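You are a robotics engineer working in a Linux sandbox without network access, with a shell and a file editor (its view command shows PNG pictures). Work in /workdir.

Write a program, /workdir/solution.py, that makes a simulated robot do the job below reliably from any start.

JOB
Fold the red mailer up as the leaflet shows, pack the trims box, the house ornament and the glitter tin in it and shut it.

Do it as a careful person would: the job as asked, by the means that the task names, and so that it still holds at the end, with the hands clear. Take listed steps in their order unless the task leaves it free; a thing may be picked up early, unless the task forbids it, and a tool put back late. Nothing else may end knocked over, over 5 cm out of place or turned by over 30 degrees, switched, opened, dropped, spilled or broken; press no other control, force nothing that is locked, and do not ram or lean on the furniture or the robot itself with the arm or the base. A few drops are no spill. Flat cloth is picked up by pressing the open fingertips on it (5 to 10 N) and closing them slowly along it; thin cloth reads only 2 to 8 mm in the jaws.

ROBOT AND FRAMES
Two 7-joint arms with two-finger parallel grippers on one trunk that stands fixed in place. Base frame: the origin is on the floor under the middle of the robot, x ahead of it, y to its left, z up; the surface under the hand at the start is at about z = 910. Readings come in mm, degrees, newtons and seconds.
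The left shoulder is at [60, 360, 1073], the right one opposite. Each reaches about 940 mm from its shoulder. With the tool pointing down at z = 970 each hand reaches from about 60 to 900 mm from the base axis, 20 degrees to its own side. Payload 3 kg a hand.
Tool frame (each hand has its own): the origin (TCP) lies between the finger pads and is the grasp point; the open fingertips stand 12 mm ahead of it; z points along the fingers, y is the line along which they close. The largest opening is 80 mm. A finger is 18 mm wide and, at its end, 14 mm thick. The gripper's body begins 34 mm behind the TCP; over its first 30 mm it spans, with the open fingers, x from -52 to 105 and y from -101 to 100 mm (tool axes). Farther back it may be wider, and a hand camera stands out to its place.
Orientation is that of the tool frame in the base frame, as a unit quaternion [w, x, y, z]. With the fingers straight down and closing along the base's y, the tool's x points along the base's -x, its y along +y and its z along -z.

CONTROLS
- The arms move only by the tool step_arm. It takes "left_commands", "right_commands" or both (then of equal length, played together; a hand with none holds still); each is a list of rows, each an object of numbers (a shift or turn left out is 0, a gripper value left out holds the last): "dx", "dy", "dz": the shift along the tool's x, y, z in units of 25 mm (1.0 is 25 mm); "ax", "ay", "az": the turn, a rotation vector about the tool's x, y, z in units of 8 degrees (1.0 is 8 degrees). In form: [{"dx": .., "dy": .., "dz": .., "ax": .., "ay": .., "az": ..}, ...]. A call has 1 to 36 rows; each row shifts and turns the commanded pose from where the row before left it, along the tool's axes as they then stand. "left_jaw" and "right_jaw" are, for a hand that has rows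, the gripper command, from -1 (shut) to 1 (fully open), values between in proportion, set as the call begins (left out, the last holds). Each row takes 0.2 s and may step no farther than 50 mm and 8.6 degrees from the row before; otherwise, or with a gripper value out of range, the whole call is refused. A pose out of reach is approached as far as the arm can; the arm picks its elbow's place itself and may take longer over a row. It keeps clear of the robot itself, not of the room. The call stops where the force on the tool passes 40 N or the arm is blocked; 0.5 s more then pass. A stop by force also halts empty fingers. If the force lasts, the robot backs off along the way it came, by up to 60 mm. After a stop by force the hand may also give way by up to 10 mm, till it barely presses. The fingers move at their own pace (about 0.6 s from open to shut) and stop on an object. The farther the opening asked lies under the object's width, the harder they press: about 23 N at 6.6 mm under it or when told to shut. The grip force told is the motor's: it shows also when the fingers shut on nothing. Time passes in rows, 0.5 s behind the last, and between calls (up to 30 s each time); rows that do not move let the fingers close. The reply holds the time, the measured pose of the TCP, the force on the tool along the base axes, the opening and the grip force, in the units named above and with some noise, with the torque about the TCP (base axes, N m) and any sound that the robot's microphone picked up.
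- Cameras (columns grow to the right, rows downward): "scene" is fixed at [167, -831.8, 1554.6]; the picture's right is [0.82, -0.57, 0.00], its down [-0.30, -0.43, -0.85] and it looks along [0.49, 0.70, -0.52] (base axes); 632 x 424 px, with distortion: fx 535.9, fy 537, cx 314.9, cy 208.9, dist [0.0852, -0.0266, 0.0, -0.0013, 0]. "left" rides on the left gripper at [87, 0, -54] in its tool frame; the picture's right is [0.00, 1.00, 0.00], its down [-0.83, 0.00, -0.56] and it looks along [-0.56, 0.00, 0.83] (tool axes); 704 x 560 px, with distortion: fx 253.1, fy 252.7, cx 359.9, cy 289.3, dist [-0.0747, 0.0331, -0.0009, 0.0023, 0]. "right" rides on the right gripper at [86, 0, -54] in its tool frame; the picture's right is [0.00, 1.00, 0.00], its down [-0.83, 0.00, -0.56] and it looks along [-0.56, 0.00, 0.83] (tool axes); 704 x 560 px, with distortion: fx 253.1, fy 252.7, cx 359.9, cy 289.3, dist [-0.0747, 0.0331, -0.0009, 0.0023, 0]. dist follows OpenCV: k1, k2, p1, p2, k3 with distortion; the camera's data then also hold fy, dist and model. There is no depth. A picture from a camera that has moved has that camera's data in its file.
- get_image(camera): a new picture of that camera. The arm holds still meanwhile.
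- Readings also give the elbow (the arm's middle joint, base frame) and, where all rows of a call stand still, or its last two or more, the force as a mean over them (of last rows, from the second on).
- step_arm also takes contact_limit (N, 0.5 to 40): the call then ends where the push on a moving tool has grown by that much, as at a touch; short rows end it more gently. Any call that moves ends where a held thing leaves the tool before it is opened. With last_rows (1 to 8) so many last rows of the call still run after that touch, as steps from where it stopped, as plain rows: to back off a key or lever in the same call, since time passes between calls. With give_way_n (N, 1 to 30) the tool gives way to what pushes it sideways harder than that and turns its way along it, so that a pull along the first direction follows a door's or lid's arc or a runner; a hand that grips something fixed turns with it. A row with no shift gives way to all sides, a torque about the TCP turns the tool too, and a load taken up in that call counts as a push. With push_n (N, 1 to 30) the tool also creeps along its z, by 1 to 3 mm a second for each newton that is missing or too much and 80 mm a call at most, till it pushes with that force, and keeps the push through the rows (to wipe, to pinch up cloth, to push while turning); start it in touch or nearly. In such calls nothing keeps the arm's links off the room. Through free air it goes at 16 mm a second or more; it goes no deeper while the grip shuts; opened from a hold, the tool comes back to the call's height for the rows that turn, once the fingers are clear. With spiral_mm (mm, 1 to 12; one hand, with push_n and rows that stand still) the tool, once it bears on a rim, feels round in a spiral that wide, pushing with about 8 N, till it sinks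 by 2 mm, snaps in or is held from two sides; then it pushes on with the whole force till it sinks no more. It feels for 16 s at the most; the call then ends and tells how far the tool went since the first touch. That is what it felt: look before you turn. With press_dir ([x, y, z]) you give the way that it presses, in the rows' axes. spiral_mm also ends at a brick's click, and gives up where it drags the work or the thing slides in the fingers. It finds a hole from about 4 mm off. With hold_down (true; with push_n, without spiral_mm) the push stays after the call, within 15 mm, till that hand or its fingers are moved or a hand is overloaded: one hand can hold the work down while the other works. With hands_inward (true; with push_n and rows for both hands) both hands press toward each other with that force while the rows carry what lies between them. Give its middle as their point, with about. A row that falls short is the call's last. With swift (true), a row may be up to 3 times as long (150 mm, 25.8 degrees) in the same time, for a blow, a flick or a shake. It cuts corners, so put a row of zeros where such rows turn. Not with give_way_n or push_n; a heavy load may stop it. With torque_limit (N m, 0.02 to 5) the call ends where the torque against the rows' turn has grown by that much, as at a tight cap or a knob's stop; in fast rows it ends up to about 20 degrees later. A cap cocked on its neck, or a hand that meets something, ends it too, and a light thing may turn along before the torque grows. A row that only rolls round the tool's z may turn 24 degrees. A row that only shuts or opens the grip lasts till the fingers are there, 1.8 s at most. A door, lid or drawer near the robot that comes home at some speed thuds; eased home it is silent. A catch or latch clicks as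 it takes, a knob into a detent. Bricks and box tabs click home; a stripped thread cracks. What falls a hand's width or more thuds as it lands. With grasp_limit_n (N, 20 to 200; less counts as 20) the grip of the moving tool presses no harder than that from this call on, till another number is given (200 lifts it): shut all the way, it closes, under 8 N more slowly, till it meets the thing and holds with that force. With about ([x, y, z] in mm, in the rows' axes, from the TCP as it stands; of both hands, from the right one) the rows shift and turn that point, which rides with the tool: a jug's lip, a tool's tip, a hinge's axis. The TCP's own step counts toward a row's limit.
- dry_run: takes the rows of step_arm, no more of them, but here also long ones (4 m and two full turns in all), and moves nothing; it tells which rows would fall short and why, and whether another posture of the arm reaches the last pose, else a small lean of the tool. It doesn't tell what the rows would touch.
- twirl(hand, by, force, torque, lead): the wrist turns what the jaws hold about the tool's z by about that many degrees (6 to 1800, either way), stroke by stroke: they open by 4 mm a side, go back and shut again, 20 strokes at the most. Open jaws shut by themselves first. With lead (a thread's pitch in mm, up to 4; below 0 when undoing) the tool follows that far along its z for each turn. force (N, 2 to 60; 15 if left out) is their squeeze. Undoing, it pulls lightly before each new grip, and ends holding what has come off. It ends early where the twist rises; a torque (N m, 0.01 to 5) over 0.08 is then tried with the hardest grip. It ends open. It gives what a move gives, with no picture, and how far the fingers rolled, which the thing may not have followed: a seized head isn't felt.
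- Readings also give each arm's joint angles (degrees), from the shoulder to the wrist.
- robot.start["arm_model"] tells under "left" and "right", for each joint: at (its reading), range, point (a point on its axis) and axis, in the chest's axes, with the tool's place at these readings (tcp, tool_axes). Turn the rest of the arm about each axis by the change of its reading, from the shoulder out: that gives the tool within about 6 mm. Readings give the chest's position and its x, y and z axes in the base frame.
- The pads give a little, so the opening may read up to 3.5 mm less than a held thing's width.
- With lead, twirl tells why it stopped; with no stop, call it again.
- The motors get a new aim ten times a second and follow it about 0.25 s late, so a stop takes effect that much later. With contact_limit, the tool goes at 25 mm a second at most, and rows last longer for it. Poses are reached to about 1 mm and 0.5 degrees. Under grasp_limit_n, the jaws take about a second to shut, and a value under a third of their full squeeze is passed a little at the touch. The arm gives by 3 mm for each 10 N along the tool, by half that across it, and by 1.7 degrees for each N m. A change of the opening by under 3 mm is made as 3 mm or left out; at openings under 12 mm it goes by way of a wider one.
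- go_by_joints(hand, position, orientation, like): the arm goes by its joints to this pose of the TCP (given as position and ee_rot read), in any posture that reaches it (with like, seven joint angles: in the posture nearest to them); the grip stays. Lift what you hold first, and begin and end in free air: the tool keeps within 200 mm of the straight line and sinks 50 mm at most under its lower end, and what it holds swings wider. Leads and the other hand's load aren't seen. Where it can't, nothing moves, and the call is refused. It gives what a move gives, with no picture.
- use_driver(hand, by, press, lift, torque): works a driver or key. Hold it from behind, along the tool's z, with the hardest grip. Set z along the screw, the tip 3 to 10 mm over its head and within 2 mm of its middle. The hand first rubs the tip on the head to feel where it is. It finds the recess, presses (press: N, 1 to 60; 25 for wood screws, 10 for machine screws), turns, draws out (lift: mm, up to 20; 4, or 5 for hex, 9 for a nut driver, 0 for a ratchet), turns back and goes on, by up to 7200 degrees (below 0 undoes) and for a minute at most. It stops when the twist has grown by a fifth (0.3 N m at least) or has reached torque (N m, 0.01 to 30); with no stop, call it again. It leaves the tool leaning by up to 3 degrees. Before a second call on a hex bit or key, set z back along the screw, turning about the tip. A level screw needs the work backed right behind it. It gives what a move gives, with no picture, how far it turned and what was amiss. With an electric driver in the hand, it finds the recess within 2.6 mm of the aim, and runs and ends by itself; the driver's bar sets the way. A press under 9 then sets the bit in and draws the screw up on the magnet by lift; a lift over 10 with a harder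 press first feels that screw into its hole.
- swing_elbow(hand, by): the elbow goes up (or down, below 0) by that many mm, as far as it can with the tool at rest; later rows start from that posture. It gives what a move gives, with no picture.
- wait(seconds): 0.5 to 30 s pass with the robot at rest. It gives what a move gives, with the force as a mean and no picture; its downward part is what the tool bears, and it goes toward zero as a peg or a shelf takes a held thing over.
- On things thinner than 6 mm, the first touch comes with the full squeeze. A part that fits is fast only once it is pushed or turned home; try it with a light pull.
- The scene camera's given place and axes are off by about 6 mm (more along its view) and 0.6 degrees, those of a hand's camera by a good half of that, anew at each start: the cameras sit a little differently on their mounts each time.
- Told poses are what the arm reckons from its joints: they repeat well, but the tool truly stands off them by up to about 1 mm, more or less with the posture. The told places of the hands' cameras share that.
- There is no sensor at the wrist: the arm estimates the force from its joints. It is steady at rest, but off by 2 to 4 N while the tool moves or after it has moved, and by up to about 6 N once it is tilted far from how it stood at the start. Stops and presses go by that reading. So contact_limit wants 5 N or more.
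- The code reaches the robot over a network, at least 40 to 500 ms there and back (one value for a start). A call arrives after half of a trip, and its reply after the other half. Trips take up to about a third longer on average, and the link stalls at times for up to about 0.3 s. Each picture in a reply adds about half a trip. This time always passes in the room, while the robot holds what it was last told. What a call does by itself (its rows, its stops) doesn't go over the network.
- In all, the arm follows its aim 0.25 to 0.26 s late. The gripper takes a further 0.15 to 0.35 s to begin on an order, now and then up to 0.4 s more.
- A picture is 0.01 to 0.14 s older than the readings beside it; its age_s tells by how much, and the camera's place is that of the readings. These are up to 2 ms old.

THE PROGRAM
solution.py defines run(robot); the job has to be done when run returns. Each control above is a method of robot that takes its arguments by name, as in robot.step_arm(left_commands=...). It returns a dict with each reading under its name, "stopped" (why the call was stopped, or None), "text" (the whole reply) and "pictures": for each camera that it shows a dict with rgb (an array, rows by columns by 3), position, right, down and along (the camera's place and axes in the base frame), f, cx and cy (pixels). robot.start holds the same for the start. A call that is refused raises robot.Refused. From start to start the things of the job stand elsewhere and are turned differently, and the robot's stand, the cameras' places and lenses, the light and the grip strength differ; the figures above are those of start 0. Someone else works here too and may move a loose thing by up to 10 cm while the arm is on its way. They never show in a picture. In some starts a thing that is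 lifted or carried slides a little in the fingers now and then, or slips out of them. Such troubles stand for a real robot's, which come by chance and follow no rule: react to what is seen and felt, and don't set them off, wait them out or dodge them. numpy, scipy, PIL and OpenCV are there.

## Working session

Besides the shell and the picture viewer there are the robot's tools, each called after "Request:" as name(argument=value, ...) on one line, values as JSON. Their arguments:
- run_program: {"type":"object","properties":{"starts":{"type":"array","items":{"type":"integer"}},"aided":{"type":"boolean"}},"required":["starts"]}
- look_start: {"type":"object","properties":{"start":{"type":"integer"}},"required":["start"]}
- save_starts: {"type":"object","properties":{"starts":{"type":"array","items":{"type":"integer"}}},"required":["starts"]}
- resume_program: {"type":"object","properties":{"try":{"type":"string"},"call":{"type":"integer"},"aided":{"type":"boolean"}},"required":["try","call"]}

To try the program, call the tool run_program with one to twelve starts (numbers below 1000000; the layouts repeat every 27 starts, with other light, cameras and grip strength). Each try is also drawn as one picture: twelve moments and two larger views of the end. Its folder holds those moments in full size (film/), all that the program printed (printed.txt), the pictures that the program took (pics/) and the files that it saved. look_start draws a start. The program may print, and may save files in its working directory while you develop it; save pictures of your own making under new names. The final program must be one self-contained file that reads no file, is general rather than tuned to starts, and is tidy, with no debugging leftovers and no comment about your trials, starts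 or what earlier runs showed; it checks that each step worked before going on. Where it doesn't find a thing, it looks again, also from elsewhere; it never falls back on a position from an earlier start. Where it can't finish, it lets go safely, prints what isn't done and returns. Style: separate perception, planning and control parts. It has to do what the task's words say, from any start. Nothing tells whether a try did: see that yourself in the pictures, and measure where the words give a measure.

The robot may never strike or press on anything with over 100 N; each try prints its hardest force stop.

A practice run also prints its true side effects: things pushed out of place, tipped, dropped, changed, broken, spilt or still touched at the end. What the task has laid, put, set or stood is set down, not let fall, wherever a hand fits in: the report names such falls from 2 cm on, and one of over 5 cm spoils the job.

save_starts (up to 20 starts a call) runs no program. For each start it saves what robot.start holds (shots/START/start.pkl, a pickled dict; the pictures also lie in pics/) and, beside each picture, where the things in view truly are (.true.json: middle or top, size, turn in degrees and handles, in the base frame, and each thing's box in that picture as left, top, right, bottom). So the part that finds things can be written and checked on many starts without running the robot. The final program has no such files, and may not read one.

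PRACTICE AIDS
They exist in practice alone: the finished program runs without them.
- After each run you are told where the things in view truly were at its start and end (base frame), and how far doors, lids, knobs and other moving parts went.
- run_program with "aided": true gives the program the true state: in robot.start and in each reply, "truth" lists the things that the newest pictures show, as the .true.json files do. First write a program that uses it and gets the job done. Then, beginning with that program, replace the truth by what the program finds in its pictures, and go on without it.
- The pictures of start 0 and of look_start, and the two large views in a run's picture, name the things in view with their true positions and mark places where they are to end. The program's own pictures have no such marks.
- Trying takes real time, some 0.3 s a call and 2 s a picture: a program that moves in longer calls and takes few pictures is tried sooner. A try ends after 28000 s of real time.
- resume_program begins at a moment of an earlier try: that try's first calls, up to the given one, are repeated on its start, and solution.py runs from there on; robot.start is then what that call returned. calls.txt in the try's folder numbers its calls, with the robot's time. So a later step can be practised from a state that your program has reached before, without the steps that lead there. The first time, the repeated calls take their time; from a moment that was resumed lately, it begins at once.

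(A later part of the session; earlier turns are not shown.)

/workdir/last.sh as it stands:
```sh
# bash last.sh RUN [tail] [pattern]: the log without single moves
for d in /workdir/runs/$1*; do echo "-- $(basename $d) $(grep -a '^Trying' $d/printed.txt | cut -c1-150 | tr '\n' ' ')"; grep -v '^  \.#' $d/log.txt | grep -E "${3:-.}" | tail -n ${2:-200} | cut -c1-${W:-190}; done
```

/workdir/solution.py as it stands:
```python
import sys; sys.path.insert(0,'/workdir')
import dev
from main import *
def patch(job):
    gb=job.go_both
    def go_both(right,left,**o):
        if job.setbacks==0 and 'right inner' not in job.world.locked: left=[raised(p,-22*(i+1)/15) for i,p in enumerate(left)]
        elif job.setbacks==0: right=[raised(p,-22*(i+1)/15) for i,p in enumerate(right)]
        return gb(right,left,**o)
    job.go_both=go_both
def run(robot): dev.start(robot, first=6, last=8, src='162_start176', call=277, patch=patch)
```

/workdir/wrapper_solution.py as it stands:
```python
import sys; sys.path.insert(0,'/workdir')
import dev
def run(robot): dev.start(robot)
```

```bash
cd /workdir && grep -v "^  \.#[0-9]* t=" runs/167_start176/log.txt | cut -c1-200 | head -60; sed -n '/def topple/,/def carry/p;/def grip/,/def topple/p' src/p6_job.py | head -80
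```

```text
== 6 roll the right wall in call 277 t=416
 #282 check hold_front 0.93 [1.1 0.6 0.3] true [1.1 0.3 0. ]
  .#291 MOVED red mailer [560  89 912 -90] -> [558  99 975 -90  21] since 289
  .#294 MOVED red mailer [558  99 975 -90] -> [561  92 914 -90   1] since 292
  #294 roll_first_side>raise_side:2334 stopped in row 14 (left hand): the force on the tool changed by as much as was asked; the commanded pose now l
== TROUBLE #294 None
== TROUBLE #303 the mailer has slid in the fingers
 #307 begin>look 0.91 [561  93 -90] err [0.2 0.7 0.4] rfe=67+1 rbe=68+1 ro=17+1 lfe=67+1 lbe=68+0
 #314 begin>look 0.93 [561  93 -90] err [0.1 0.8 0.4] f=78-0 rfe=67+1 rbe=68+1 ro=17+0 lfe=67+1 lbe=68+1
 #319 check hold_front 0.88 [-0.3 -0.3  0. ] true [-0.1 -0.8 -0.4]
  .#328 MOVED red mailer [561  92 912 -90] -> [561 102 975 -89  20] since 326
  .#331 MOVED red mailer [561 102 975 -89] -> [562  93 912 -89   0] since 329
  #355 lock_side>press_wall:2378  heard: click, click
  #368 go_by_joints retire>take_posture:1602  [ 45 -28  -8 148   3  25 -12] [  7 -43   3 156  33  42 -54]
 #370 roll_side>look 0.91 [562  92 -90] err [0.6 0.4 0.2] lfe=66+1 lbe=67+1
== 7 roll the left wall in call 370 t=552
 #375 check hold_front 0.75 [-0.7  1.  -0.3] true [-0.6 -0.4 -0.2]
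  .#400 MOVED red mailer [561  92 912 -90] -> [560  76 914 -89   1] since 398
  #403 roll_second_side>raise_side:2334 stopped in row 6 (right hand): the force on the tool changed by as much as was asked; the commanded pose now l
== TROUBLE #403 None
== TROUBLE #412 the mailer has slid in the fingers
 #416 begin>look 0.92 [566  79 -91] err [0.3 1.1 0.4] f=88-0 lfe=79+2 lbe=78+1
 #421 check hold_front 0.78 [-0.5  1.  -0.5] true [-0.3 -1.1 -0.4]
  .#446 MOVED red mailer [567  78 912 -91] -> [566  69 956 -91  25] since 444
  .#449 MOVED red mailer [566  69 956 -90] -> [567  79 912 -91   0] since 447
  #462 roll_second_side>lock_side:2359  heard: click, click
 #478 roll_side>look 0.87 [569  79 -90] err [ 0.8  0.3 -0.4]
== END call 478 t=726
    def grip(self, hand, name, grasp, wary):
        """From above a thing down to it and, with it, up a little. Tells whether it was caught.
        wary: a last look from close by has to show it in its place."""
        arms, world, place = self.arms, self.world, self.world.things[name]
        above, near, pose = way_down(place @ grasp)
        arms.move({hand: [near]}, step=10, contact_limit=12, settle=True)
        if not wary or world.track_thing([arms.view(hand)], name) and displacement(name, place, world.things[name]) < 8:
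            arms.move({hand: [pose]}, step=8, contact_limit=12)
            if 44 < arms.set_jaws(hand, 0, rows=5) < 64:
                arms.move({hand: [raised(pose, 10), near]}, step=15, carrying=True)
                return True
            arms.set_jaws(hand, GRASP_OPENING)
        arms.move({hand: [near, above]}, step=20)
        arms.forget(hand)
        return False

    def map_obstacle(self, hand, name):
        """What stopped a hand over a thing may stand under either end of the gripper. A look tells."""
        ends = [[(x, y * side, -40) for x, y in ((-19, 60), (19, 60), (19, 101), (-19, 101))] for side in (1, -1)]
        self.room = self.room.filled(apply(self.arms.pose(hand), ends))
        print(f"The {hand} hand met something beside the {name}.")
        self.arms.go_back()
        self.look_round(name)

    def make_room(self, name):
        """Takes away a neighbour that hems a thing in, or else pushes the thing."""
        things = self.world.things
        distances = {other: np.linalg.norm(things[other][:3, 3] - things[name][:3, 3]) for other in things
                     if other != name and other not in self.world.packed}
        neighbour = next((other for other in sorted(distances, key=distances.get)
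                          if distances[other] < 170 and self.choose_grasp(other, False)), None)
        helps = neighbour and plan_grasps(self.room_for(name, None, neighbour), name, things[name], False)
        if not helps and self.push_free(name):
            return
        if not neighbour:
            raise OutOfReach(f"there is no room to take the {name}")
        self.park(neighbour, self.room.reserving([], self.work_pose, things[name]))

    def push_free(self, name):
        """Pushes a thing that is hemmed in to where it can be taken. Tells whether there is a way."""
        for _, hand, poses, end in plan_pushes(self.room_for(name), name, self.world.things[name])[:10]:
            if self.push(name, hand, poses):
                self.world.things[name] = end
                self.seek(name)
                return True
        return False

    def topple(self, name):
    def topple(self, name):
        """Lays a thing flat that has come to stand on an edge."""
        ways = plan_topples(self.room_for(name), name, self.world.things[name], self.world.standing_height(name))
        if not any(self.push(name, hand, poses) for _, hand, poses in ways[:10]):
            raise OutOfReach(f"there is no room to lay the {name} flat")
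        self.seek(name)

    def push(self, name, hand, poses):
        """Takes the shut fingers down to the first pose, through the others and up, if the arm can."""
        arms = self.arms
        self.stand_by(OTHER[hand])
        route = self.routes(name, hand, raised(way_down(poses[0])[0], 30), hand_points(0))[0]
        if not arms.reaches({hand: route + poses}):
            return False
        arms.move({hand: route}, {hand: 0}, settle=True)
        arms.move({hand: way_down(poses[0])}, step=10)
        arms.move({hand: poses}, step=5)
        arms.move({hand: way_down(poses[-2])[::-1]}, step=15, settle=True)
        arms.forget(hand)
        return True

    def carry(self, hand, name, grasp, *poses):
```

```bash
cd /workdir && grep -l "left the fingers\|slid in the fingers" runs/*/printed.txt | sed 's/.*_start//; s/\/printed.txt//' | sort -n | uniq -c | tr '\n' ';'; cp wrapper_solution.py solution.py; cp main.py main_v168.py
```

```text
      1 2;      1 6;      2 7;      1 19;      1 23;      2 27;      1 29;      1 38;      3 41;      1 60;      1 69;      1 70;      1 74;      1 81;      1 95;      1 111;      1 117;      1 119;      1 122;      1 131;      1 138;      1 140;      1 145;      1 154;      1 160;      1 166;      1 171;      1 174;      3 176;      1 183;      1 184;      1 190;
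```

Request:
run_program(starts=[41,27,7,111,117,119,122,131,138,140,160,166], aided=true)

```text
start 41: the program ran to its end; ended at 1202 s after 695 calls; force stops 0; side effects: none; picture: runs/168_start41/film.png
truly, at the start (base frame, mm): red mailer middle [617.0, 52.0, 911.0], turned -106.0 degrees; trims box middle [737.0, -217.0, 919.0], turned -51.0 degrees; red mailer inside top [621.0, 51.0, 913.0], turned -106.0 degrees; house ornament middle [526.0, -265.0, 919.0], turned 9.0 degrees; glitter tin middle [631.0, -259.0, 919.0], turned 67.0 degrees; red mailer left front ear middle [567.0, 191.0, 911.0], turned to -0.0 degrees (shut 90.0, open 0.0); window wall middle [442.0, -390.0, 949.0], turned -135.0 degrees; red mailer left outer wall middle [654.0, 180.0, 911.0], turned to -0.0 degrees (shut 90.0, open 0.0); red mailer front wall middle [533.0, 77.0, 911.0], turned to 0.0 degrees (shut 90.0, open 0.0); red door gable middle [502.0, -450.0, 975.0], turned -135.0 degrees; window wall middle [472.0, -420.0, 949.0], turned -135.0 degrees; red mailer left wall top middle [664.0, 216.0, 911.0], turned to 0.0 degrees (shut 90.0, open 0.0); red mailer left inner wall middle [674.0, 251.0, 911.0], turned to 0.0 degrees (shut 90.0, open 0.0); snowy tree middle [565.0, -357.0, 957.0], turned -90.0 degrees; blue window gable middle [531.0, -479.0, 975.0], turned -135.0 degrees; red mailer left back ear middle [733.0, 143.0, 911.0], turned to 0.0 degrees (shut 90.0, open 0.0)
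truly, at the end (base frame, mm): red mailer left wall top middle [563.0, 189.0, 980.0], turned to 89.7 degrees (shut 90.0, open 0.0); red mailer right wall top middle [564.0, -2.0, 980.0], turned to 88.9 degrees (shut 90.0, open 0.0); red mailer right front ear middle [533.0, -2.0, 944.0], turned to 89.5 degrees (shut 90.0, open 0.0); red mailer left front ear middle [532.0, 188.0, 944.0], turned to 89.5 degrees (shut 90.0, open 0.0); red mailer left lid wing middle [564.0, 179.0, 952.0], turned to 92.0 degrees (shut 90.0, open 0.0); red mailer right lid wing middle [565.0, 7.0, 952.0], turned to 91.3 degrees (shut 90.0, open 0.0); red mailer left outer wall middle [563.0, 192.0, 946.0], turned to 89.6 degrees (shut 90.0, open 0.0); red mailer right outer wall middle [564.0, -5.0, 946.0], turned to 89.6 degrees (shut 90.0, open 0.0); red mailer right inner wall middle [564.0, 2.0, 946.0], turned to 90.5 degrees (shut 90.0, open 0.0); red mailer left inner wall middle [563.0, 185.0, 946.0], turned to 89.7 degrees (shut 90.0, open 0.0); red mailer lid middle [564.0, 93.0, 977.0], turned to 91.4 degrees (shut 90.0, open 0.0); red mailer front wall middle [509.0, 93.0, 945.0], turned to 89.3 degrees (shut 90.0, open 0.0); dishwasher tablet middle [620.0, 360.0, 917.0], turned -66.0 degrees; dishwasher tablet middle [635.0, 420.0, 917.0], turned -78.0 degrees; dishwasher program dial middle [453.0, 315.0, 797.0], turned to 0.0 degrees (shut 0.0, open 240.0); dishwasher tablet middle [620.0, 480.0, 917.0], turned -90.0 degrees
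truly, parts that move: red mailer left front ear turns from 90 (shut) to 0 (open) degrees: -0 at the start, -27.9 to 126.6 on the way, 89.5 at the end; red mailer left outer wall turns from 90 (shut) to 0 (open) degrees: -0 at the start, -0 to 90.4 on the way, 89.6 at the end; red mailer front wall turns from 90 (shut) to 0 (open) degrees: 0 at the start, 0 to 147.3 on the way, 89.3 at the end; red mailer left wall top turns from 90 (shut) to 0 (open) degrees: 0 at the start, -0.1 to 99.4 on the way, 89.7 at the end; red mailer left inner wall turns from 90 (shut) to 0 (open) degrees: 0 at the start, 0 to 109.7 on the way, 89.7 at the end; red mailer left back ear turns from 90 (shut) to 0 (open) degrees: 0 at the start, -26.5 to 133.4 on the way, 89.5 at the end; red mailer right back ear turns from 90 (shut) to 0 (open) degrees: 0 at the start, -26.5 to 134.6 on the way, 89.5 at the end; red mailer right wall top turns from 90 (shut) to 0 (open) degrees: 0 at the start, -0.6 to 99 on the way, 88.9 at the end

start 27: the program ran to its end; ended at 1279 s after 728 calls; force stops 0; side effects: none; picture: runs/168_start27/film.png
truly, at the start (base frame, mm): red mailer middle [593.0, 109.0, 911.0], turned -66.0 degrees; trims box middle [669.0, -227.0, 919.0], turned 82.0 degrees; red mailer inside top [596.0, 111.0, 913.0], turned -66.0 degrees; house ornament middle [480.0, -78.0, 919.0], turned -33.0 degrees; glitter tin middle [473.0, -224.0, 919.0], turned 100.0 degrees; snowy tree middle [568.0, -360.0, 957.0], turned -90.0 degrees; blue window gable middle [481.0, -429.0, 975.0], turned -135.0 degrees; red door gable middle [452.0, -400.0, 975.0], turned -135.0 degrees; snowy tree middle [515.0, -307.0, 957.0], turned -90.0 degrees; window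 wall middle [422.0, -370.0, 949.0], turned -135.0 degrees; window wall middle [392.0, -340.0, 949.0], turned -135.0 degrees; wall holder middle [437.0, -385.0, 919.0], turned -135.0 degrees; red mailer left front ear middle [466.0, 183.0, 911.0], turned to -0.0 degrees (shut 90.0, open 0.0); red mailer front wall middle [512.0, 74.0, 911.0], turned to 0.0 degrees (shut 90.0, open 0.0); red mailer left outer wall middle [539.0, 230.0, 911.0], turned to -0.0 degrees (shut 90.0, open 0.0); leaflet middle [886.0, -391.0, 1043.0], turned -92.0 degrees
truly, at the end (base frame, mm): red mailer left wall top middle [519.0, 195.0, 980.0], turned to 90.2 degrees (shut 90.0, open 0.0); red mailer right wall top middle [517.0, 4.0, 980.0], turned to 88.7 degrees (shut 90.0, open 0.0); red mailer right front ear middle [486.0, 5.0, 944.0], turned to 89.5 degrees (shut 90.0, open 0.0); red mailer left front ear middle [489.0, 195.0, 944.0], turned to 89.5 degrees (shut 90.0, open 0.0); red mailer right lid wing middle [518.0, 13.0, 952.0], turned to 91.2 degrees (shut 90.0, open 0.0); red mailer left lid wing middle [520.0, 186.0, 953.0], turned to 92.5 degrees (shut 90.0, open 0.0); red mailer left outer wall middle [519.0, 198.0, 946.0], turned to 89.6 degrees (shut 90.0, open 0.0); red mailer right outer wall middle [517.0, 1.0, 946.0], turned to 89.6 degrees (shut 90.0, open 0.0); red mailer right inner wall middle [517.0, 8.0, 946.0], turned to 90.7 degrees (shut 90.0, open 0.0); red mailer left inner wall middle [519.0, 191.0, 946.0], turned to 89.2 degrees (shut 90.0, open 0.0); red mailer lid middle [518.0, 100.0, 978.0], turned to 90.9 degrees (shut 90.0, open 0.0); red mailer front wall middle [463.0, 100.0, 945.0], turned to 89.3 degrees (shut 90.0, open 0.0); red mailer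 tuck flap middle [466.0, 100.0, 945.0], turned to 88.7 degrees (shut 90.0, open 0.0); dishwasher tablet middle [570.0, 410.0, 917.0], turned -66.0 degrees; window wall middle [392.0, -340.0, 949.0], turned -135.0 degrees; snowy tree middle [515.0, -307.0, 957.0], turned -90.0 degrees
truly, parts that move: red mailer left front ear turns from 90 (shut) to 0 (open) degrees: -0 at the start, -28.1 to 124.5 on the way, 89.5 at the end; red mailer front wall turns from 90 (shut) to 0 (open) degrees: 0 at the start, 0 to 147.5 on the way, 89.3 at the end; red mailer left outer wall turns from 90 (shut) to 0 (open) degrees: -0 at the start, -0 to 90.4 on the way, 89.6 at the end; red mailer right outer wall turns from 90 (shut) to 0 (open) degrees: -0 at the start, -1.7 to 90.4 on the way, 89.6 at the end; red mailer left back ear turns from 90 (shut) to 0 (open) degrees: 0 at the start, -28.6 to 130.6 on the way, 89.5 at the end; red mailer right wall top turns from 90 (shut) to 0 (open) degrees: 0 at the start, -0.5 to 98.7 on the way, 88.7 at the end; red mailer right front ear turns from 90 (shut) to 0 (open) degrees: -0 at the start, -28.1 to 126.7 on the way, 89.5 at the end; red mailer left lid wing turns from 90 (shut) to 0 (open) degrees: 0 at the start, -0.2 to 172 on the way, 92.5 at the end
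Trying to roll the left wall in: the mailer has slid in the fingers.
Trying to pack the house ornament: the thing left the fingers.

start 7: the program ran to its end; ended at 1116 s after 702 calls; force stops 0; side effects: none; picture: runs/168_start7/film.png
truly, at the start (base frame, mm): red mailer middle [662.0, 98.0, 911.0], turned -70.0 degrees; trims box middle [624.0, -204.0, 919.0], turned -88.0 degrees; red mailer inside top [666.0, 100.0, 913.0], turned -70.0 degrees; house ornament middle [511.0, -281.0, 919.0], turned 54.0 degrees; glitter tin middle [800.0, -138.0, 919.0], turned -178.0 degrees; red mailer left wall top middle [605.0, 258.0, 911.0], turned to 0.0 degrees (shut 90.0, open 0.0); red mailer left outer wall middle [617.0, 223.0, 911.0], turned to -0.0 degrees (shut 90.0, open 0.0); red mailer left inner wall middle [592.0, 293.0, 911.0], turned to 0.0 degrees (shut 90.0, open 0.0); red mailer left back ear middle [703.0, 240.0, 911.0], turned to 0.0 degrees (shut 90.0, open 0.0); dishwasher tablet middle [620.0, 360.0, 917.0], turned -66.0 degrees; red mailer left front ear middle [540.0, 181.0, 911.0], turned to -0.0 degrees (shut 90.0, open 0.0); snowy tree middle [565.0, -357.0, 957.0], turned -90.0 degrees; dishwasher tablet middle [635.0, 420.0, 917.0], turned -78.0 degrees; window wall middle [442.0, -390.0, 949.0], turned -135.0 degrees; window wall middle [472.0, -420.0, 949.0], turned -135.0 degrees; red mailer left lid wing middle [788.0, 263.0, 911.0], turned to 0.0 degrees (shut 90.0, open 0.0)
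truly, at the end (base frame, mm): red mailer right wall top middle [557.0, 4.0, 980.0], turned to 88.6 degrees (shut 90.0, open 0.0); red mailer left wall top middle [559.0, 195.0, 980.0], turned to 89.0 degrees (shut 90.0, open 0.0); red mailer right front ear middle [526.0, 5.0, 944.0], turned to 89.5 degrees (shut 90.0, open 0.0); red mailer right lid wing middle [558.0, 13.0, 953.0], turned to 91.5 degrees (shut 90.0, open 0.0); red mailer right outer wall middle [557.0, 1.0, 946.0], turned to 89.6 degrees (shut 90.0, open 0.0); red mailer left lid wing middle [560.0, 186.0, 953.0], turned to 90.6 degrees (shut 90.0, open 0.0); red mailer right inner wall middle [557.0, 8.0, 946.0], turned to 90.8 degrees (shut 90.0, open 0.0); red mailer left outer wall middle [559.0, 198.0, 946.0], turned to 89.6 degrees (shut 90.0, open 0.0); red mailer left inner wall middle [559.0, 191.0, 946.0], turned to 90.4 degrees (shut 90.0, open 0.0); red mailer lid middle [558.0, 100.0, 978.0], turned to 90.9 degrees (shut 90.0, open 0.0); red mailer front wall middle [503.0, 100.0, 945.0], turned to 89.2 degrees (shut 90.0, open 0.0); red mailer tuck flap middle [506.0, 100.0, 945.0], turned to 88.8 degrees (shut 90.0, open 0.0); dishwasher tablet middle [620.0, 361.0, 917.0], turned -67.0 degrees; dishwasher tablet middle [635.0, 420.0, 917.0], turned -78.0 degrees; dishwasher program dial middle [453.0, 315.0, 797.0], turned to 0.0 degrees (shut 0.0, open 240.0); dishwasher tablet middle [620.0, 480.0, 917.0], turned -90.0 degrees
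truly, parts that move: red mailer left wall top turns from 90 (shut) to 0 (open) degrees: 0 at the start, 0 to 98.8 on the way, 89 at the end; red mailer left outer wall turns from 90 (shut) to 0 (open) degrees: -0 at the start, -0 to 90.4 on the way, 89.6 at the end; red mailer left inner wall turns from 90 (shut) to 0 (open) degrees: 0 at the start, 0 to 106 on the way, 90.4 at the end; red mailer left back ear turns from 90 (shut) to 0 (open) degrees: 0 at the start, -27.2 to 132 on the way, 89.5 at the end; red mailer left front ear turns from 90 (shut) to 0 (open) degrees: -0 at the start, -28.1 to 124.7 on the way, 89.5 at the end; red mailer left lid wing turns from 90 (shut) to 0 (open) degrees: 0 at the start, -0.7 to 169.9 on the way, 90.6 at the end; red mailer right front ear turns from 90 (shut) to 0 (open) degrees: -0 at the start, -28.1 to 129.4 on the way, 89.5 at the end; red mailer right outer wall turns from 90 (shut) to 0 (open) degrees: -0 at the start, -1.9 to 90.4 on the way, 89.6 at the end
Trying to pack the house ornament: the thing left the fingers.

start 111: the program ran to its end; ended at 1527 s after 910 calls; force stops 0; side effects: none; picture: runs/168_start111/film.png
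truly, at the start (base frame, mm): red mailer middle [544.0, 33.0, 911.0], turned -87.0 degrees; trims box middle [801.0, -124.0, 919.0], turned 152.0 degrees; red mailer inside top [548.0, 33.0, 913.0], turned -87.0 degrees; house ornament middle [611.0, -285.0, 919.0], turned -99.0 degrees; glitter tin middle [794.0, -245.0, 919.0], turned 31.0 degrees; window wall middle [442.0, -390.0, 949.0], turned -135.0 degrees; red mailer left back ear middle [625.0, 156.0, 911.0], turned to 0.0 degrees (shut 90.0, open 0.0); red mailer left wall top middle [536.0, 202.0, 911.0], turned to 0.0 degrees (shut 90.0, open 0.0); red mailer left outer wall middle [538.0, 165.0, 911.0], turned to -0.0 degrees (shut 90.0, open 0.0); red mailer left inner wall middle [534.0, 239.0, 911.0], turned to 0.0 degrees (shut 90.0, open 0.0); window wall middle [472.0, -420.0, 949.0], turned -135.0 degrees; snowy tree middle [565.0, -357.0, 957.0], turned -90.0 degrees; red door gable middle [502.0, -450.0, 975.0], turned -135.0 degrees; red mailer right inner wall middle [555.0, -174.0, 911.0], turned to 0.0 degrees (shut 90.0, open 0.0); red mailer left lid wing middle [713.0, 153.0, 911.0], turned to 0.0 degrees (shut 90.0, open 0.0); red mailer right wall top middle [553.0, -137.0, 911.0], turned to 0.0 degrees (shut 90.0, open 0.0)
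truly, at the end (base frame, mm): red mailer right wall top middle [554.0, -15.0, 980.0], turned to 88.8 degrees (shut 90.0, open 0.0); red mailer left wall top middle [550.0, 175.0, 980.0], turned to 88.4 degrees (shut 90.0, open 0.0); red mailer right front ear middle [524.0, -16.0, 944.0], turned to 89.5 degrees (shut 90.0, open 0.0); red mailer left front ear middle [519.0, 174.0, 944.0], turned to 89.5 degrees (shut 90.0, open 0.0); red mailer right lid wing middle [556.0, -6.0, 952.0], turned to 91.7 degrees (shut 90.0, open 0.0); red mailer right outer wall middle [555.0, -19.0, 946.0], turned to 89.6 degrees (shut 90.0, open 0.0); red mailer left lid wing middle [552.0, 166.0, 952.0], turned to 91.4 degrees (shut 90.0, open 0.0); red mailer right inner wall middle [554.0, -11.0, 946.0], turned to 90.6 degrees (shut 90.0, open 0.0); red mailer left outer wall middle [550.0, 178.0, 946.0], turned to 89.6 degrees (shut 90.0, open 0.0); red mailer left inner wall middle [550.0, 171.0, 946.0], turned to 91.0 degrees (shut 90.0, open 0.0); red mailer lid middle [552.0, 80.0, 977.0], turned to 91.5 degrees (shut 90.0, open 0.0); red mailer front wall middle [498.0, 79.0, 945.0], turned to 89.3 degrees (shut 90.0, open 0.0); dishwasher tablet middle [620.0, 360.0, 917.0], turned -66.0 degrees; dishwasher tablet middle [635.0, 420.0, 917.0], turned -78.0 degrees; dishwasher program dial middle [453.0, 315.0, 797.0], turned to 0.0 degrees (shut 0.0, open 240.0); window wall middle [442.0, -390.0, 949.0], turned -135.0 degrees
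truly, parts that move: red mailer left back ear turns from 90 (shut) to 0 (open) degrees: 0 at the start, -26 to 133.3 on the way, 89.5 at the end; red mailer left wall top turns from 90 (shut) to 0 (open) degrees: 0 at the start, 0 to 99.3 on the way, 88.4 at the end; red mailer left outer wall turns from 90 (shut) to 0 (open) degrees: -0 at the start, -0.2 to 90.4 on the way, 89.6 at the end; red mailer left inner wall turns from 90 (shut) to 0 (open) degrees: 0 at the start, 0 to 111.2 on the way, 91 at the end; red mailer right inner wall turns from 90 (shut) to 0 (open) degrees: 0 at the start, 0 to 109.4 on the way, 90.6 at the end; red mailer left lid wing turns from 90 (shut) to 0 (open) degrees: 0 at the start, -0.4 to 171.6 on the way, 91.4 at the end; red mailer right wall top turns from 90 (shut) to 0 (open) degrees: 0 at the start, -0.4 to 98.3 on the way, 88.8 at the end; red mailer right outer wall turns from 90 (shut) to 0 (open) degrees: -0 at the start, -1.6 to 90.4 on the way, 89.6 at the end
Trying to pack the house ornament: the thing left the fingers.
Trying to pack the house ornament: there is no room to take the house ornament.

start 117: the program ran to its end; ended at 980 s after 629 calls; force stops 0; side effects: none; picture: runs/168_start117/film.png
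truly, at the start (base frame, mm): red mailer middle [557.0, 134.0, 911.0], turned -87.0 degrees; trims box middle [806.0, -61.0, 919.0], turned -106.0 degrees; red mailer inside top [561.0, 134.0, 913.0], turned -87.0 degrees; house ornament middle [693.0, -179.0, 919.0], turned 176.0 degrees; glitter tin middle [803.0, -163.0, 919.0], turned -135.0 degrees; snowy tree middle [618.0, -310.0, 957.0], turned -90.0 degrees; snowy tree middle [565.0, -257.0, 957.0], turned -90.0 degrees; red door gable middle [502.0, -350.0, 975.0], turned -135.0 degrees; blue window gable middle [531.0, -380.0, 975.0], turned -135.0 degrees; red mailer left front ear middle [463.0, 248.0, 911.0], turned to -0.0 degrees (shut 90.0, open 0.0); window wall middle [472.0, -320.0, 949.0], turned -135.0 degrees; red mailer left outer wall middle [549.0, 266.0, 911.0], turned to -0.0 degrees (shut 90.0, open 0.0); red mailer left wall top middle [547.0, 304.0, 911.0], turned to 0.0 degrees (shut 90.0, open 0.0); window wall middle [442.0, -290.0, 949.0], turned -135.0 degrees; red mailer front wall middle [469.0, 129.0, 911.0], turned to -0.0 degrees (shut 90.0, open 0.0); red mailer left inner wall middle [545.0, 340.0, 911.0], turned to 0.0 degrees (shut 90.0, open 0.0)
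truly, at the end (base frame, mm): red mailer left wall top middle [558.0, 194.0, 980.0], turned to 89.1 degrees (shut 90.0, open 0.0); red mailer right wall top middle [560.0, 4.0, 980.0], turned to 89.9 degrees (shut 90.0, open 0.0); red mailer left front ear middle [527.0, 194.0, 944.0], turned to 89.5 degrees (shut 90.0, open 0.0); red mailer right front ear middle [530.0, 4.0, 944.0], turned to 89.5 degrees (shut 90.0, open 0.0); red mailer left lid wing middle [559.0, 186.0, 953.0], turned to 90.7 degrees (shut 90.0, open 0.0); red mailer right lid wing middle [561.0, 12.0, 953.0], turned to 90.3 degrees (shut 90.0, open 0.0); red mailer left outer wall middle [558.0, 198.0, 946.0], turned to 89.6 degrees (shut 90.0, open 0.0); red mailer right outer wall middle [560.0, 1.0, 946.0], turned to 89.6 degrees (shut 90.0, open 0.0); red mailer left inner wall middle [558.0, 191.0, 946.0], turned to 90.3 degrees (shut 90.0, open 0.0); red mailer right inner wall middle [560.0, 8.0, 946.0], turned to 89.5 degrees (shut 90.0, open 0.0); red mailer lid middle [559.0, 99.0, 978.0], turned to 90.7 degrees (shut 90.0, open 0.0); red mailer front wall middle [505.0, 99.0, 945.0], turned to 89.2 degrees (shut 90.0, open 0.0); red mailer tuck flap middle [508.0, 99.0, 946.0], turned to 88.9 degrees (shut 90.0, open 0.0); window wall middle [442.0, -290.0, 949.0], turned -135.0 degrees; red mailer back wall middle [612.0, 100.0, 946.0], turned to 91.1 degrees (shut 90.0, open 0.0); snowy tree middle [565.0, -257.0, 957.0], turned -90.0 degrees
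truly, parts that move: red mailer left front ear turns from 90 (shut) to 0 (open) degrees: -0 at the start, -27.9 to 125.7 on the way, 89.5 at the end; red mailer left outer wall turns from 90 (shut) to 0 (open) degrees: -0 at the start, -0 to 90.4 on the way, 89.6 at the end; red mailer left wall top turns from 90 (shut) to 0 (open) degrees: 0 at the start, 0 to 98.9 on the way, 89.1 at the end; red mailer front wall turns from 90 (shut) to 0 (open) degrees: -0 at the start, -0 to 147.2 on the way, 89.2 at the end; red mailer left inner wall turns from 90 (shut) to 0 (open) degrees: 0 at the start, 0 to 108.5 on the way, 90.3 at the end; red mailer right outer wall turns from 90 (shut) to 0 (open) degrees: -0 at the start, -2.7 to 90.4 on the way, 89.6 at the end; red mailer right wall top turns from 90 (shut) to 0 (open) degrees: 0 at the start, -0.6 to 98.3 on the way, 89.9 at the end; red mailer left back ear turns from 90 (shut) to 0 (open) degrees: 0 at the start, -29.7 to 134.3 on the way, 89.5 at the end

start 119: the program ran to its end; ended at 1395 s after 810 calls; force stops 0; side effects: none; picture: runs/168_start119/film.png
truly, at the start (base frame, mm): red mailer middle [644.0, 201.0, 911.0], turned -108.0 degrees; trims box middle [756.0, -109.0, 919.0], turned 145.0 degrees; red mailer inside top [648.0, 200.0, 913.0], turned -108.0 degrees; house ornament middle [542.0, -160.0, 919.0], turned -127.0 degrees; glitter tin middle [477.0, 35.0, 919.0], turned -19.0 degrees; red mailer front wall middle [560.0, 228.0, 911.0], turned to 0.0 degrees (shut 90.0, open 0.0); red mailer left front ear middle [598.0, 341.0, 911.0], turned to -0.0 degrees (shut 90.0, open 0.0); red mailer left outer wall middle [684.0, 327.0, 911.0], turned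 to -0.0 degrees (shut 90.0, open 0.0); red mailer left wall top middle [696.0, 363.0, 911.0], turned to 0.0 degrees (shut 90.0, open 0.0); window wall middle [442.0, -290.0, 949.0], turned -135.0 degrees; dishwasher tablet middle [620.0, 460.0, 917.0], turned -66.0 degrees; red mailer right front ear middle [525.0, 114.0, 911.0], turned to -0.0 degrees (shut 90.0, open 0.0); window wall middle [472.0, -320.0, 949.0], turned -135.0 degrees; red door gable middle [502.0, -350.0, 975.0], turned -135.0 degrees; red mailer left inner wall middle [707.0, 398.0, 911.0], turned to 0.0 degrees (shut 90.0, open 0.0); snowy tree middle [565.0, -257.0, 957.0], turned -90.0 degrees
truly, at the end (base frame, mm): red mailer right wall top middle [562.0, 4.0, 980.0], turned to 88.0 degrees (shut 90.0, open 0.0); red mailer left wall top middle [560.0, 195.0, 980.0], turned to 89.5 degrees (shut 90.0, open 0.0); red mailer right front ear middle [532.0, 4.0, 944.0], turned to 89.5 degrees (shut 90.0, open 0.0); red mailer left front ear middle [530.0, 194.0, 944.0], turned to 89.5 degrees (shut 90.0, open 0.0); red mailer right lid wing middle [564.0, 14.0, 952.0], turned to 92.6 degrees (shut 90.0, open 0.0); red mailer right outer wall middle [562.0, 1.0, 946.0], turned to 89.6 degrees (shut 90.0, open 0.0); red mailer left lid wing middle [562.0, 186.0, 952.0], turned to 91.5 degrees (shut 90.0, open 0.0); red mailer right inner wall middle [562.0, 8.0, 946.0], turned to 91.4 degrees (shut 90.0, open 0.0); red mailer left outer wall middle [560.0, 198.0, 946.0], turned to 89.6 degrees (shut 90.0, open 0.0); red mailer left inner wall middle [560.0, 191.0, 946.0], turned to 89.9 degrees (shut 90.0, open 0.0); red mailer lid middle [562.0, 100.0, 977.0], turned to 91.5 degrees (shut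 90.0, open 0.0); red mailer front wall middle [507.0, 99.0, 945.0], turned to 89.3 degrees (shut 90.0, open 0.0); window wall middle [442.0, -290.0, 949.0], turned -135.0 degrees; snowy tree middle [565.0, -257.0, 957.0], turned -90.0 degrees; window wall middle [472.0, -320.0, 949.0], turned -135.0 degrees; red door gable middle [502.0, -350.0, 975.0], turned -135.0 degrees
truly, parts that move: red mailer front wall turns from 90 (shut) to 0 (open) degrees: 0 at the start, 0 to 147.5 on the way, 89.3 at the end; red mailer left front ear turns from 90 (shut) to 0 (open) degrees: -0 at the start, -28.1 to 123.2 on the way, 89.5 at the end; red mailer left outer wall turns from 90 (shut) to 0 (open) degrees: -0 at the start, -0 to 90.4 on the way, 89.6 at the end; red mailer left wall top turns from 90 (shut) to 0 (open) degrees: 0 at the start, 0 to 99.3 on the way, 89.5 at the end; red mailer right front ear turns from 90 (shut) to 0 (open) degrees: -0 at the start, -28.1 to 127.8 on the way, 89.5 at the end; red mailer left inner wall turns from 90 (shut) to 0 (open) degrees: 0 at the start, -0.1 to 109.2 on the way, 89.9 at the end; red mailer right wall top turns from 90 (shut) to 0 (open) degrees: 0 at the start, -0.4 to 98.8 on the way, 88 at the end; red mailer right outer wall turns from 90 (shut) to 0 (open) degrees: -0 at the start, -1.8 to 90.4 on the way, 89.6 at the end
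Trying to roll the left wall in: the mailer has slid in the fingers.
Trying to pack the glitter tin: the thing left the fingers.

start 122: the program ran to its end; ended at 1025 s after 688 calls; force stops 0; side effects: none; picture: runs/168_start122/film.png
truly, at the start (base frame, mm): red mailer middle [617.0, 52.0, 911.0], turned -106.0 degrees; trims box middle [737.0, -217.0, 919.0], turned -51.0 degrees; red mailer inside top [621.0, 51.0, 913.0], turned -106.0 degrees; house ornament middle [526.0, -265.0, 919.0], turned 9.0 degrees; glitter tin middle [631.0, -259.0, 919.0], turned 67.0 degrees; snowy tree middle [565.0, -357.0, 957.0], turned -90.0 degrees; red door gable middle [502.0, -450.0, 975.0], turned -135.0 degrees; window wall middle [472.0, -420.0, 949.0], turned -135.0 degrees; blue window gable middle [531.0, -479.0, 975.0], turned -135.0 degrees; window wall middle [442.0, -390.0, 949.0], turned -135.0 degrees; snowy tree middle [618.0, -410.0, 957.0], turned -90.0 degrees; wall holder middle [487.0, -435.0, 919.0], turned -135.0 degrees; red mailer left outer wall middle [654.0, 180.0, 911.0], turned to -0.0 degrees (shut 90.0, open 0.0); red mailer left front ear middle [567.0, 191.0, 911.0], turned to -0.0 degrees (shut 90.0, open 0.0); red mailer right inner wall middle [560.0, -146.0, 911.0], turned to 0.0 degrees (shut 90.0, open 0.0); red mailer left wall top middle [664.0, 216.0, 911.0], turned to 0.0 degrees (shut 90.0, open 0.0)
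truly, at the end (base frame, mm): red mailer right wall top middle [563.0, -12.0, 980.0], turned to 86.6 degrees (shut 90.0, open 0.0); red mailer left wall top middle [562.0, 178.0, 980.0], turned to 89.5 degrees (shut 90.0, open 0.0); red mailer right lid wing middle [564.0, -4.0, 953.0], turned to 89.9 degrees (shut 90.0, open 0.0); red mailer left lid wing middle [564.0, 170.0, 953.0], turned to 90.4 degrees (shut 90.0, open 0.0); red mailer right outer wall middle [563.0, -15.0, 946.0], turned to 89.6 degrees (shut 90.0, open 0.0); red mailer left outer wall middle [562.0, 182.0, 946.0], turned to 89.6 degrees (shut 90.0, open 0.0); red mailer right inner wall middle [563.0, -8.0, 946.0], turned to 92.8 degrees (shut 90.0, open 0.0); red mailer left inner wall middle [562.0, 175.0, 946.0], turned to 89.9 degrees (shut 90.0, open 0.0); red mailer lid middle [563.0, 83.0, 978.0], turned to 90.6 degrees (shut 90.0, open 0.0); red mailer front wall middle [508.0, 83.0, 945.0], turned to 89.2 degrees (shut 90.0, open 0.0); red mailer tuck flap middle [511.0, 83.0, 946.0], turned to 89.1 degrees (shut 90.0, open 0.0); dishwasher tablet middle [620.0, 360.0, 917.0], turned -66.0 degrees; dishwasher tablet middle [635.0, 420.0, 917.0], turned -78.0 degrees; dishwasher program dial middle [453.0, 315.0, 797.0], turned to 0.0 degrees (shut 0.0, open 240.0); dishwasher tablet middle [620.0, 480.0, 917.0], turned -90.0 degrees; dishwasher start button middle [462.0, 32.0, 791.0], slid to -0.0 (shut 0.0, open 2.0)
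truly, parts that move: red mailer left outer wall turns from 90 (shut) to 0 (open) degrees: -0 at the start, -0.2 to 90.4 on the way, 89.6 at the end; red mailer left front ear turns from 90 (shut) to 0 (open) degrees: -0 at the start, -27.3 to 125.8 on the way, 89.5 at the end; red mailer right inner wall turns from 90 (shut) to 0 (open) degrees: 0 at the start, 0 to 122.8 on the way, 92.8 at the end; red mailer left wall top turns from 90 (shut) to 0 (open) degrees: 0 at the start, 0 to 99.3 on the way, 89.5 at the end; red mailer right back ear turns from 90 (shut) to 0 (open) degrees: 0 at the start, -24.3 to 133.6 on the way, 89.5 at the end; red mailer right wall top turns from 90 (shut) to 0 (open) degrees: 0 at the start, -0.3 to 88.9 on the way, 86.6 at the end; red mailer right outer wall turns from 90 (shut) to 0 (open) degrees: -0 at the start, -2.2 to 90.4 on the way, 89.6 at the end; red mailer left inner wall turns from 90 (shut) to 0 (open) degrees: 0 at the start, 0 to 110.9 on the way, 89.9 at the end

start 131: the program ran to its end; ended at 1231 s after 722 calls; force stops 0; side effects: none; picture: runs/168_start131/film.png
truly, at the start (base frame, mm): red mailer middle [628.0, 181.0, 911.0], turned -97.0 degrees; trims box middle [765.0, -148.0, 919.0], turned 122.0 degrees; red mailer inside top [632.0, 181.0, 913.0], turned -97.0 degrees; house ornament middle [514.0, -57.0, 919.0], turned -169.0 degrees; glitter tin middle [560.0, -164.0, 919.0], turned 8.0 degrees; red mailer front wall middle [541.0, 193.0, 911.0], turned to 0.0 degrees (shut 90.0, open 0.0); red mailer left front ear middle [557.0, 310.0, 911.0], turned to -0.0 degrees (shut 90.0, open 0.0); snowy tree middle [618.0, -310.0, 957.0], turned -90.0 degrees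; snowy tree middle [565.0, -257.0, 957.0], turned -90.0 degrees; blue window gable middle [531.0, -379.0, 975.0], turned -135.0 degrees; red door gable middle [502.0, -350.0, 975.0], turned -135.0 degrees; red mailer right front ear middle [527.0, 75.0, 911.0], turned to -0.0 degrees (shut 90.0, open 0.0); window wall middle [472.0, -320.0, 949.0], turned -135.0 degrees; red mailer left outer wall middle [645.0, 313.0, 911.0], turned to -0.0 degrees (shut 90.0, open 0.0); window wall middle [442.0, -290.0, 949.0], turned -135.0 degrees; red mailer left wall top middle [650.0, 350.0, 911.0], turned to 0.0 degrees (shut 90.0, open 0.0)
truly, at the end (base frame, mm): house ornament middle [529.0, -54.0, 935.0], turned -6.0 degrees; red mailer right wall top middle [560.0, 4.0, 980.0], turned to 89.1 degrees (shut 90.0, open 0.0); red mailer left wall top middle [561.0, 194.0, 980.0], turned to 89.8 degrees (shut 90.0, open 0.0); red mailer left front ear middle [530.0, 194.0, 944.0], turned to 89.5 degrees (shut 90.0, open 0.0); red mailer right lid wing middle [562.0, 13.0, 952.0], turned to 91.3 degrees (shut 90.0, open 0.0); red mailer left lid wing middle [562.0, 186.0, 952.0], turned to 91.2 degrees (shut 90.0, open 0.0); red mailer right outer wall middle [560.0, 1.0, 946.0], turned to 89.6 degrees (shut 90.0, open 0.0); red mailer left outer wall middle [561.0, 198.0, 946.0], turned to 89.6 degrees (shut 90.0, open 0.0); red mailer right inner wall middle [560.0, 8.0, 946.0], turned to 90.3 degrees (shut 90.0, open 0.0); red mailer left inner wall middle [561.0, 191.0, 946.0], turned to 89.6 degrees (shut 90.0, open 0.0); red mailer lid middle [561.0, 99.0, 977.0], turned to 91.5 degrees (shut 90.0, open 0.0); red mailer front wall middle [506.0, 99.0, 945.0],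 turned to 89.3 degrees (shut 90.0, open 0.0); window wall middle [442.0, -290.0, 949.0], turned -135.0 degrees; red mailer back wall middle [614.0, 99.0, 946.0], turned to 91.0 degrees (shut 90.0, open 0.0); snowy tree middle [565.0, -257.0, 957.0], turned -90.0 degrees; window wall middle [472.0, -320.0, 949.0], turned -135.0 degrees
truly, parts that move: red mailer front wall turns from 90 (shut) to 0 (open) degrees: 0 at the start, 0 to 147.4 on the way, 89.3 at the end; red mailer left front ear turns from 90 (shut) to 0 (open) degrees: -0 at the start, -27.9 to 126.6 on the way, 89.5 at the end; red mailer right front ear turns from 90 (shut) to 0 (open) degrees: -0 at the start, -27.9 to 126.1 on the way, 89.5 at the end; red mailer left outer wall turns from 90 (shut) to 0 (open) degrees: -0 at the start, -0 to 90.3 on the way, 89.6 at the end; red mailer left wall top turns from 90 (shut) to 0 (open) degrees: 0 at the start, 0 to 98.7 on the way, 89.8 at the end; red mailer right wall top turns from 90 (shut) to 0 (open) degrees: 0 at the start, -0.3 to 98.9 on the way, 89.1 at the end; red mailer right outer wall turns from 90 (shut) to 0 (open) degrees: -0 at the start, -1.7 to 90.4 on the way, 89.6 at the end; red mailer right inner wall turns from 90 (shut) to 0 (open) degrees: 0 at the start, 0 to 105.9 on the way, 90.3 at the end
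Trying to pack the house ornament: the thing left the fingers.
Trying to pack the glitter tin: a move of the right hand is out of reach.

start 138: the program ran to its end; ended at 1116 s after 689 calls; force stops 0; side effects: none; picture: runs/168_start138/film.png
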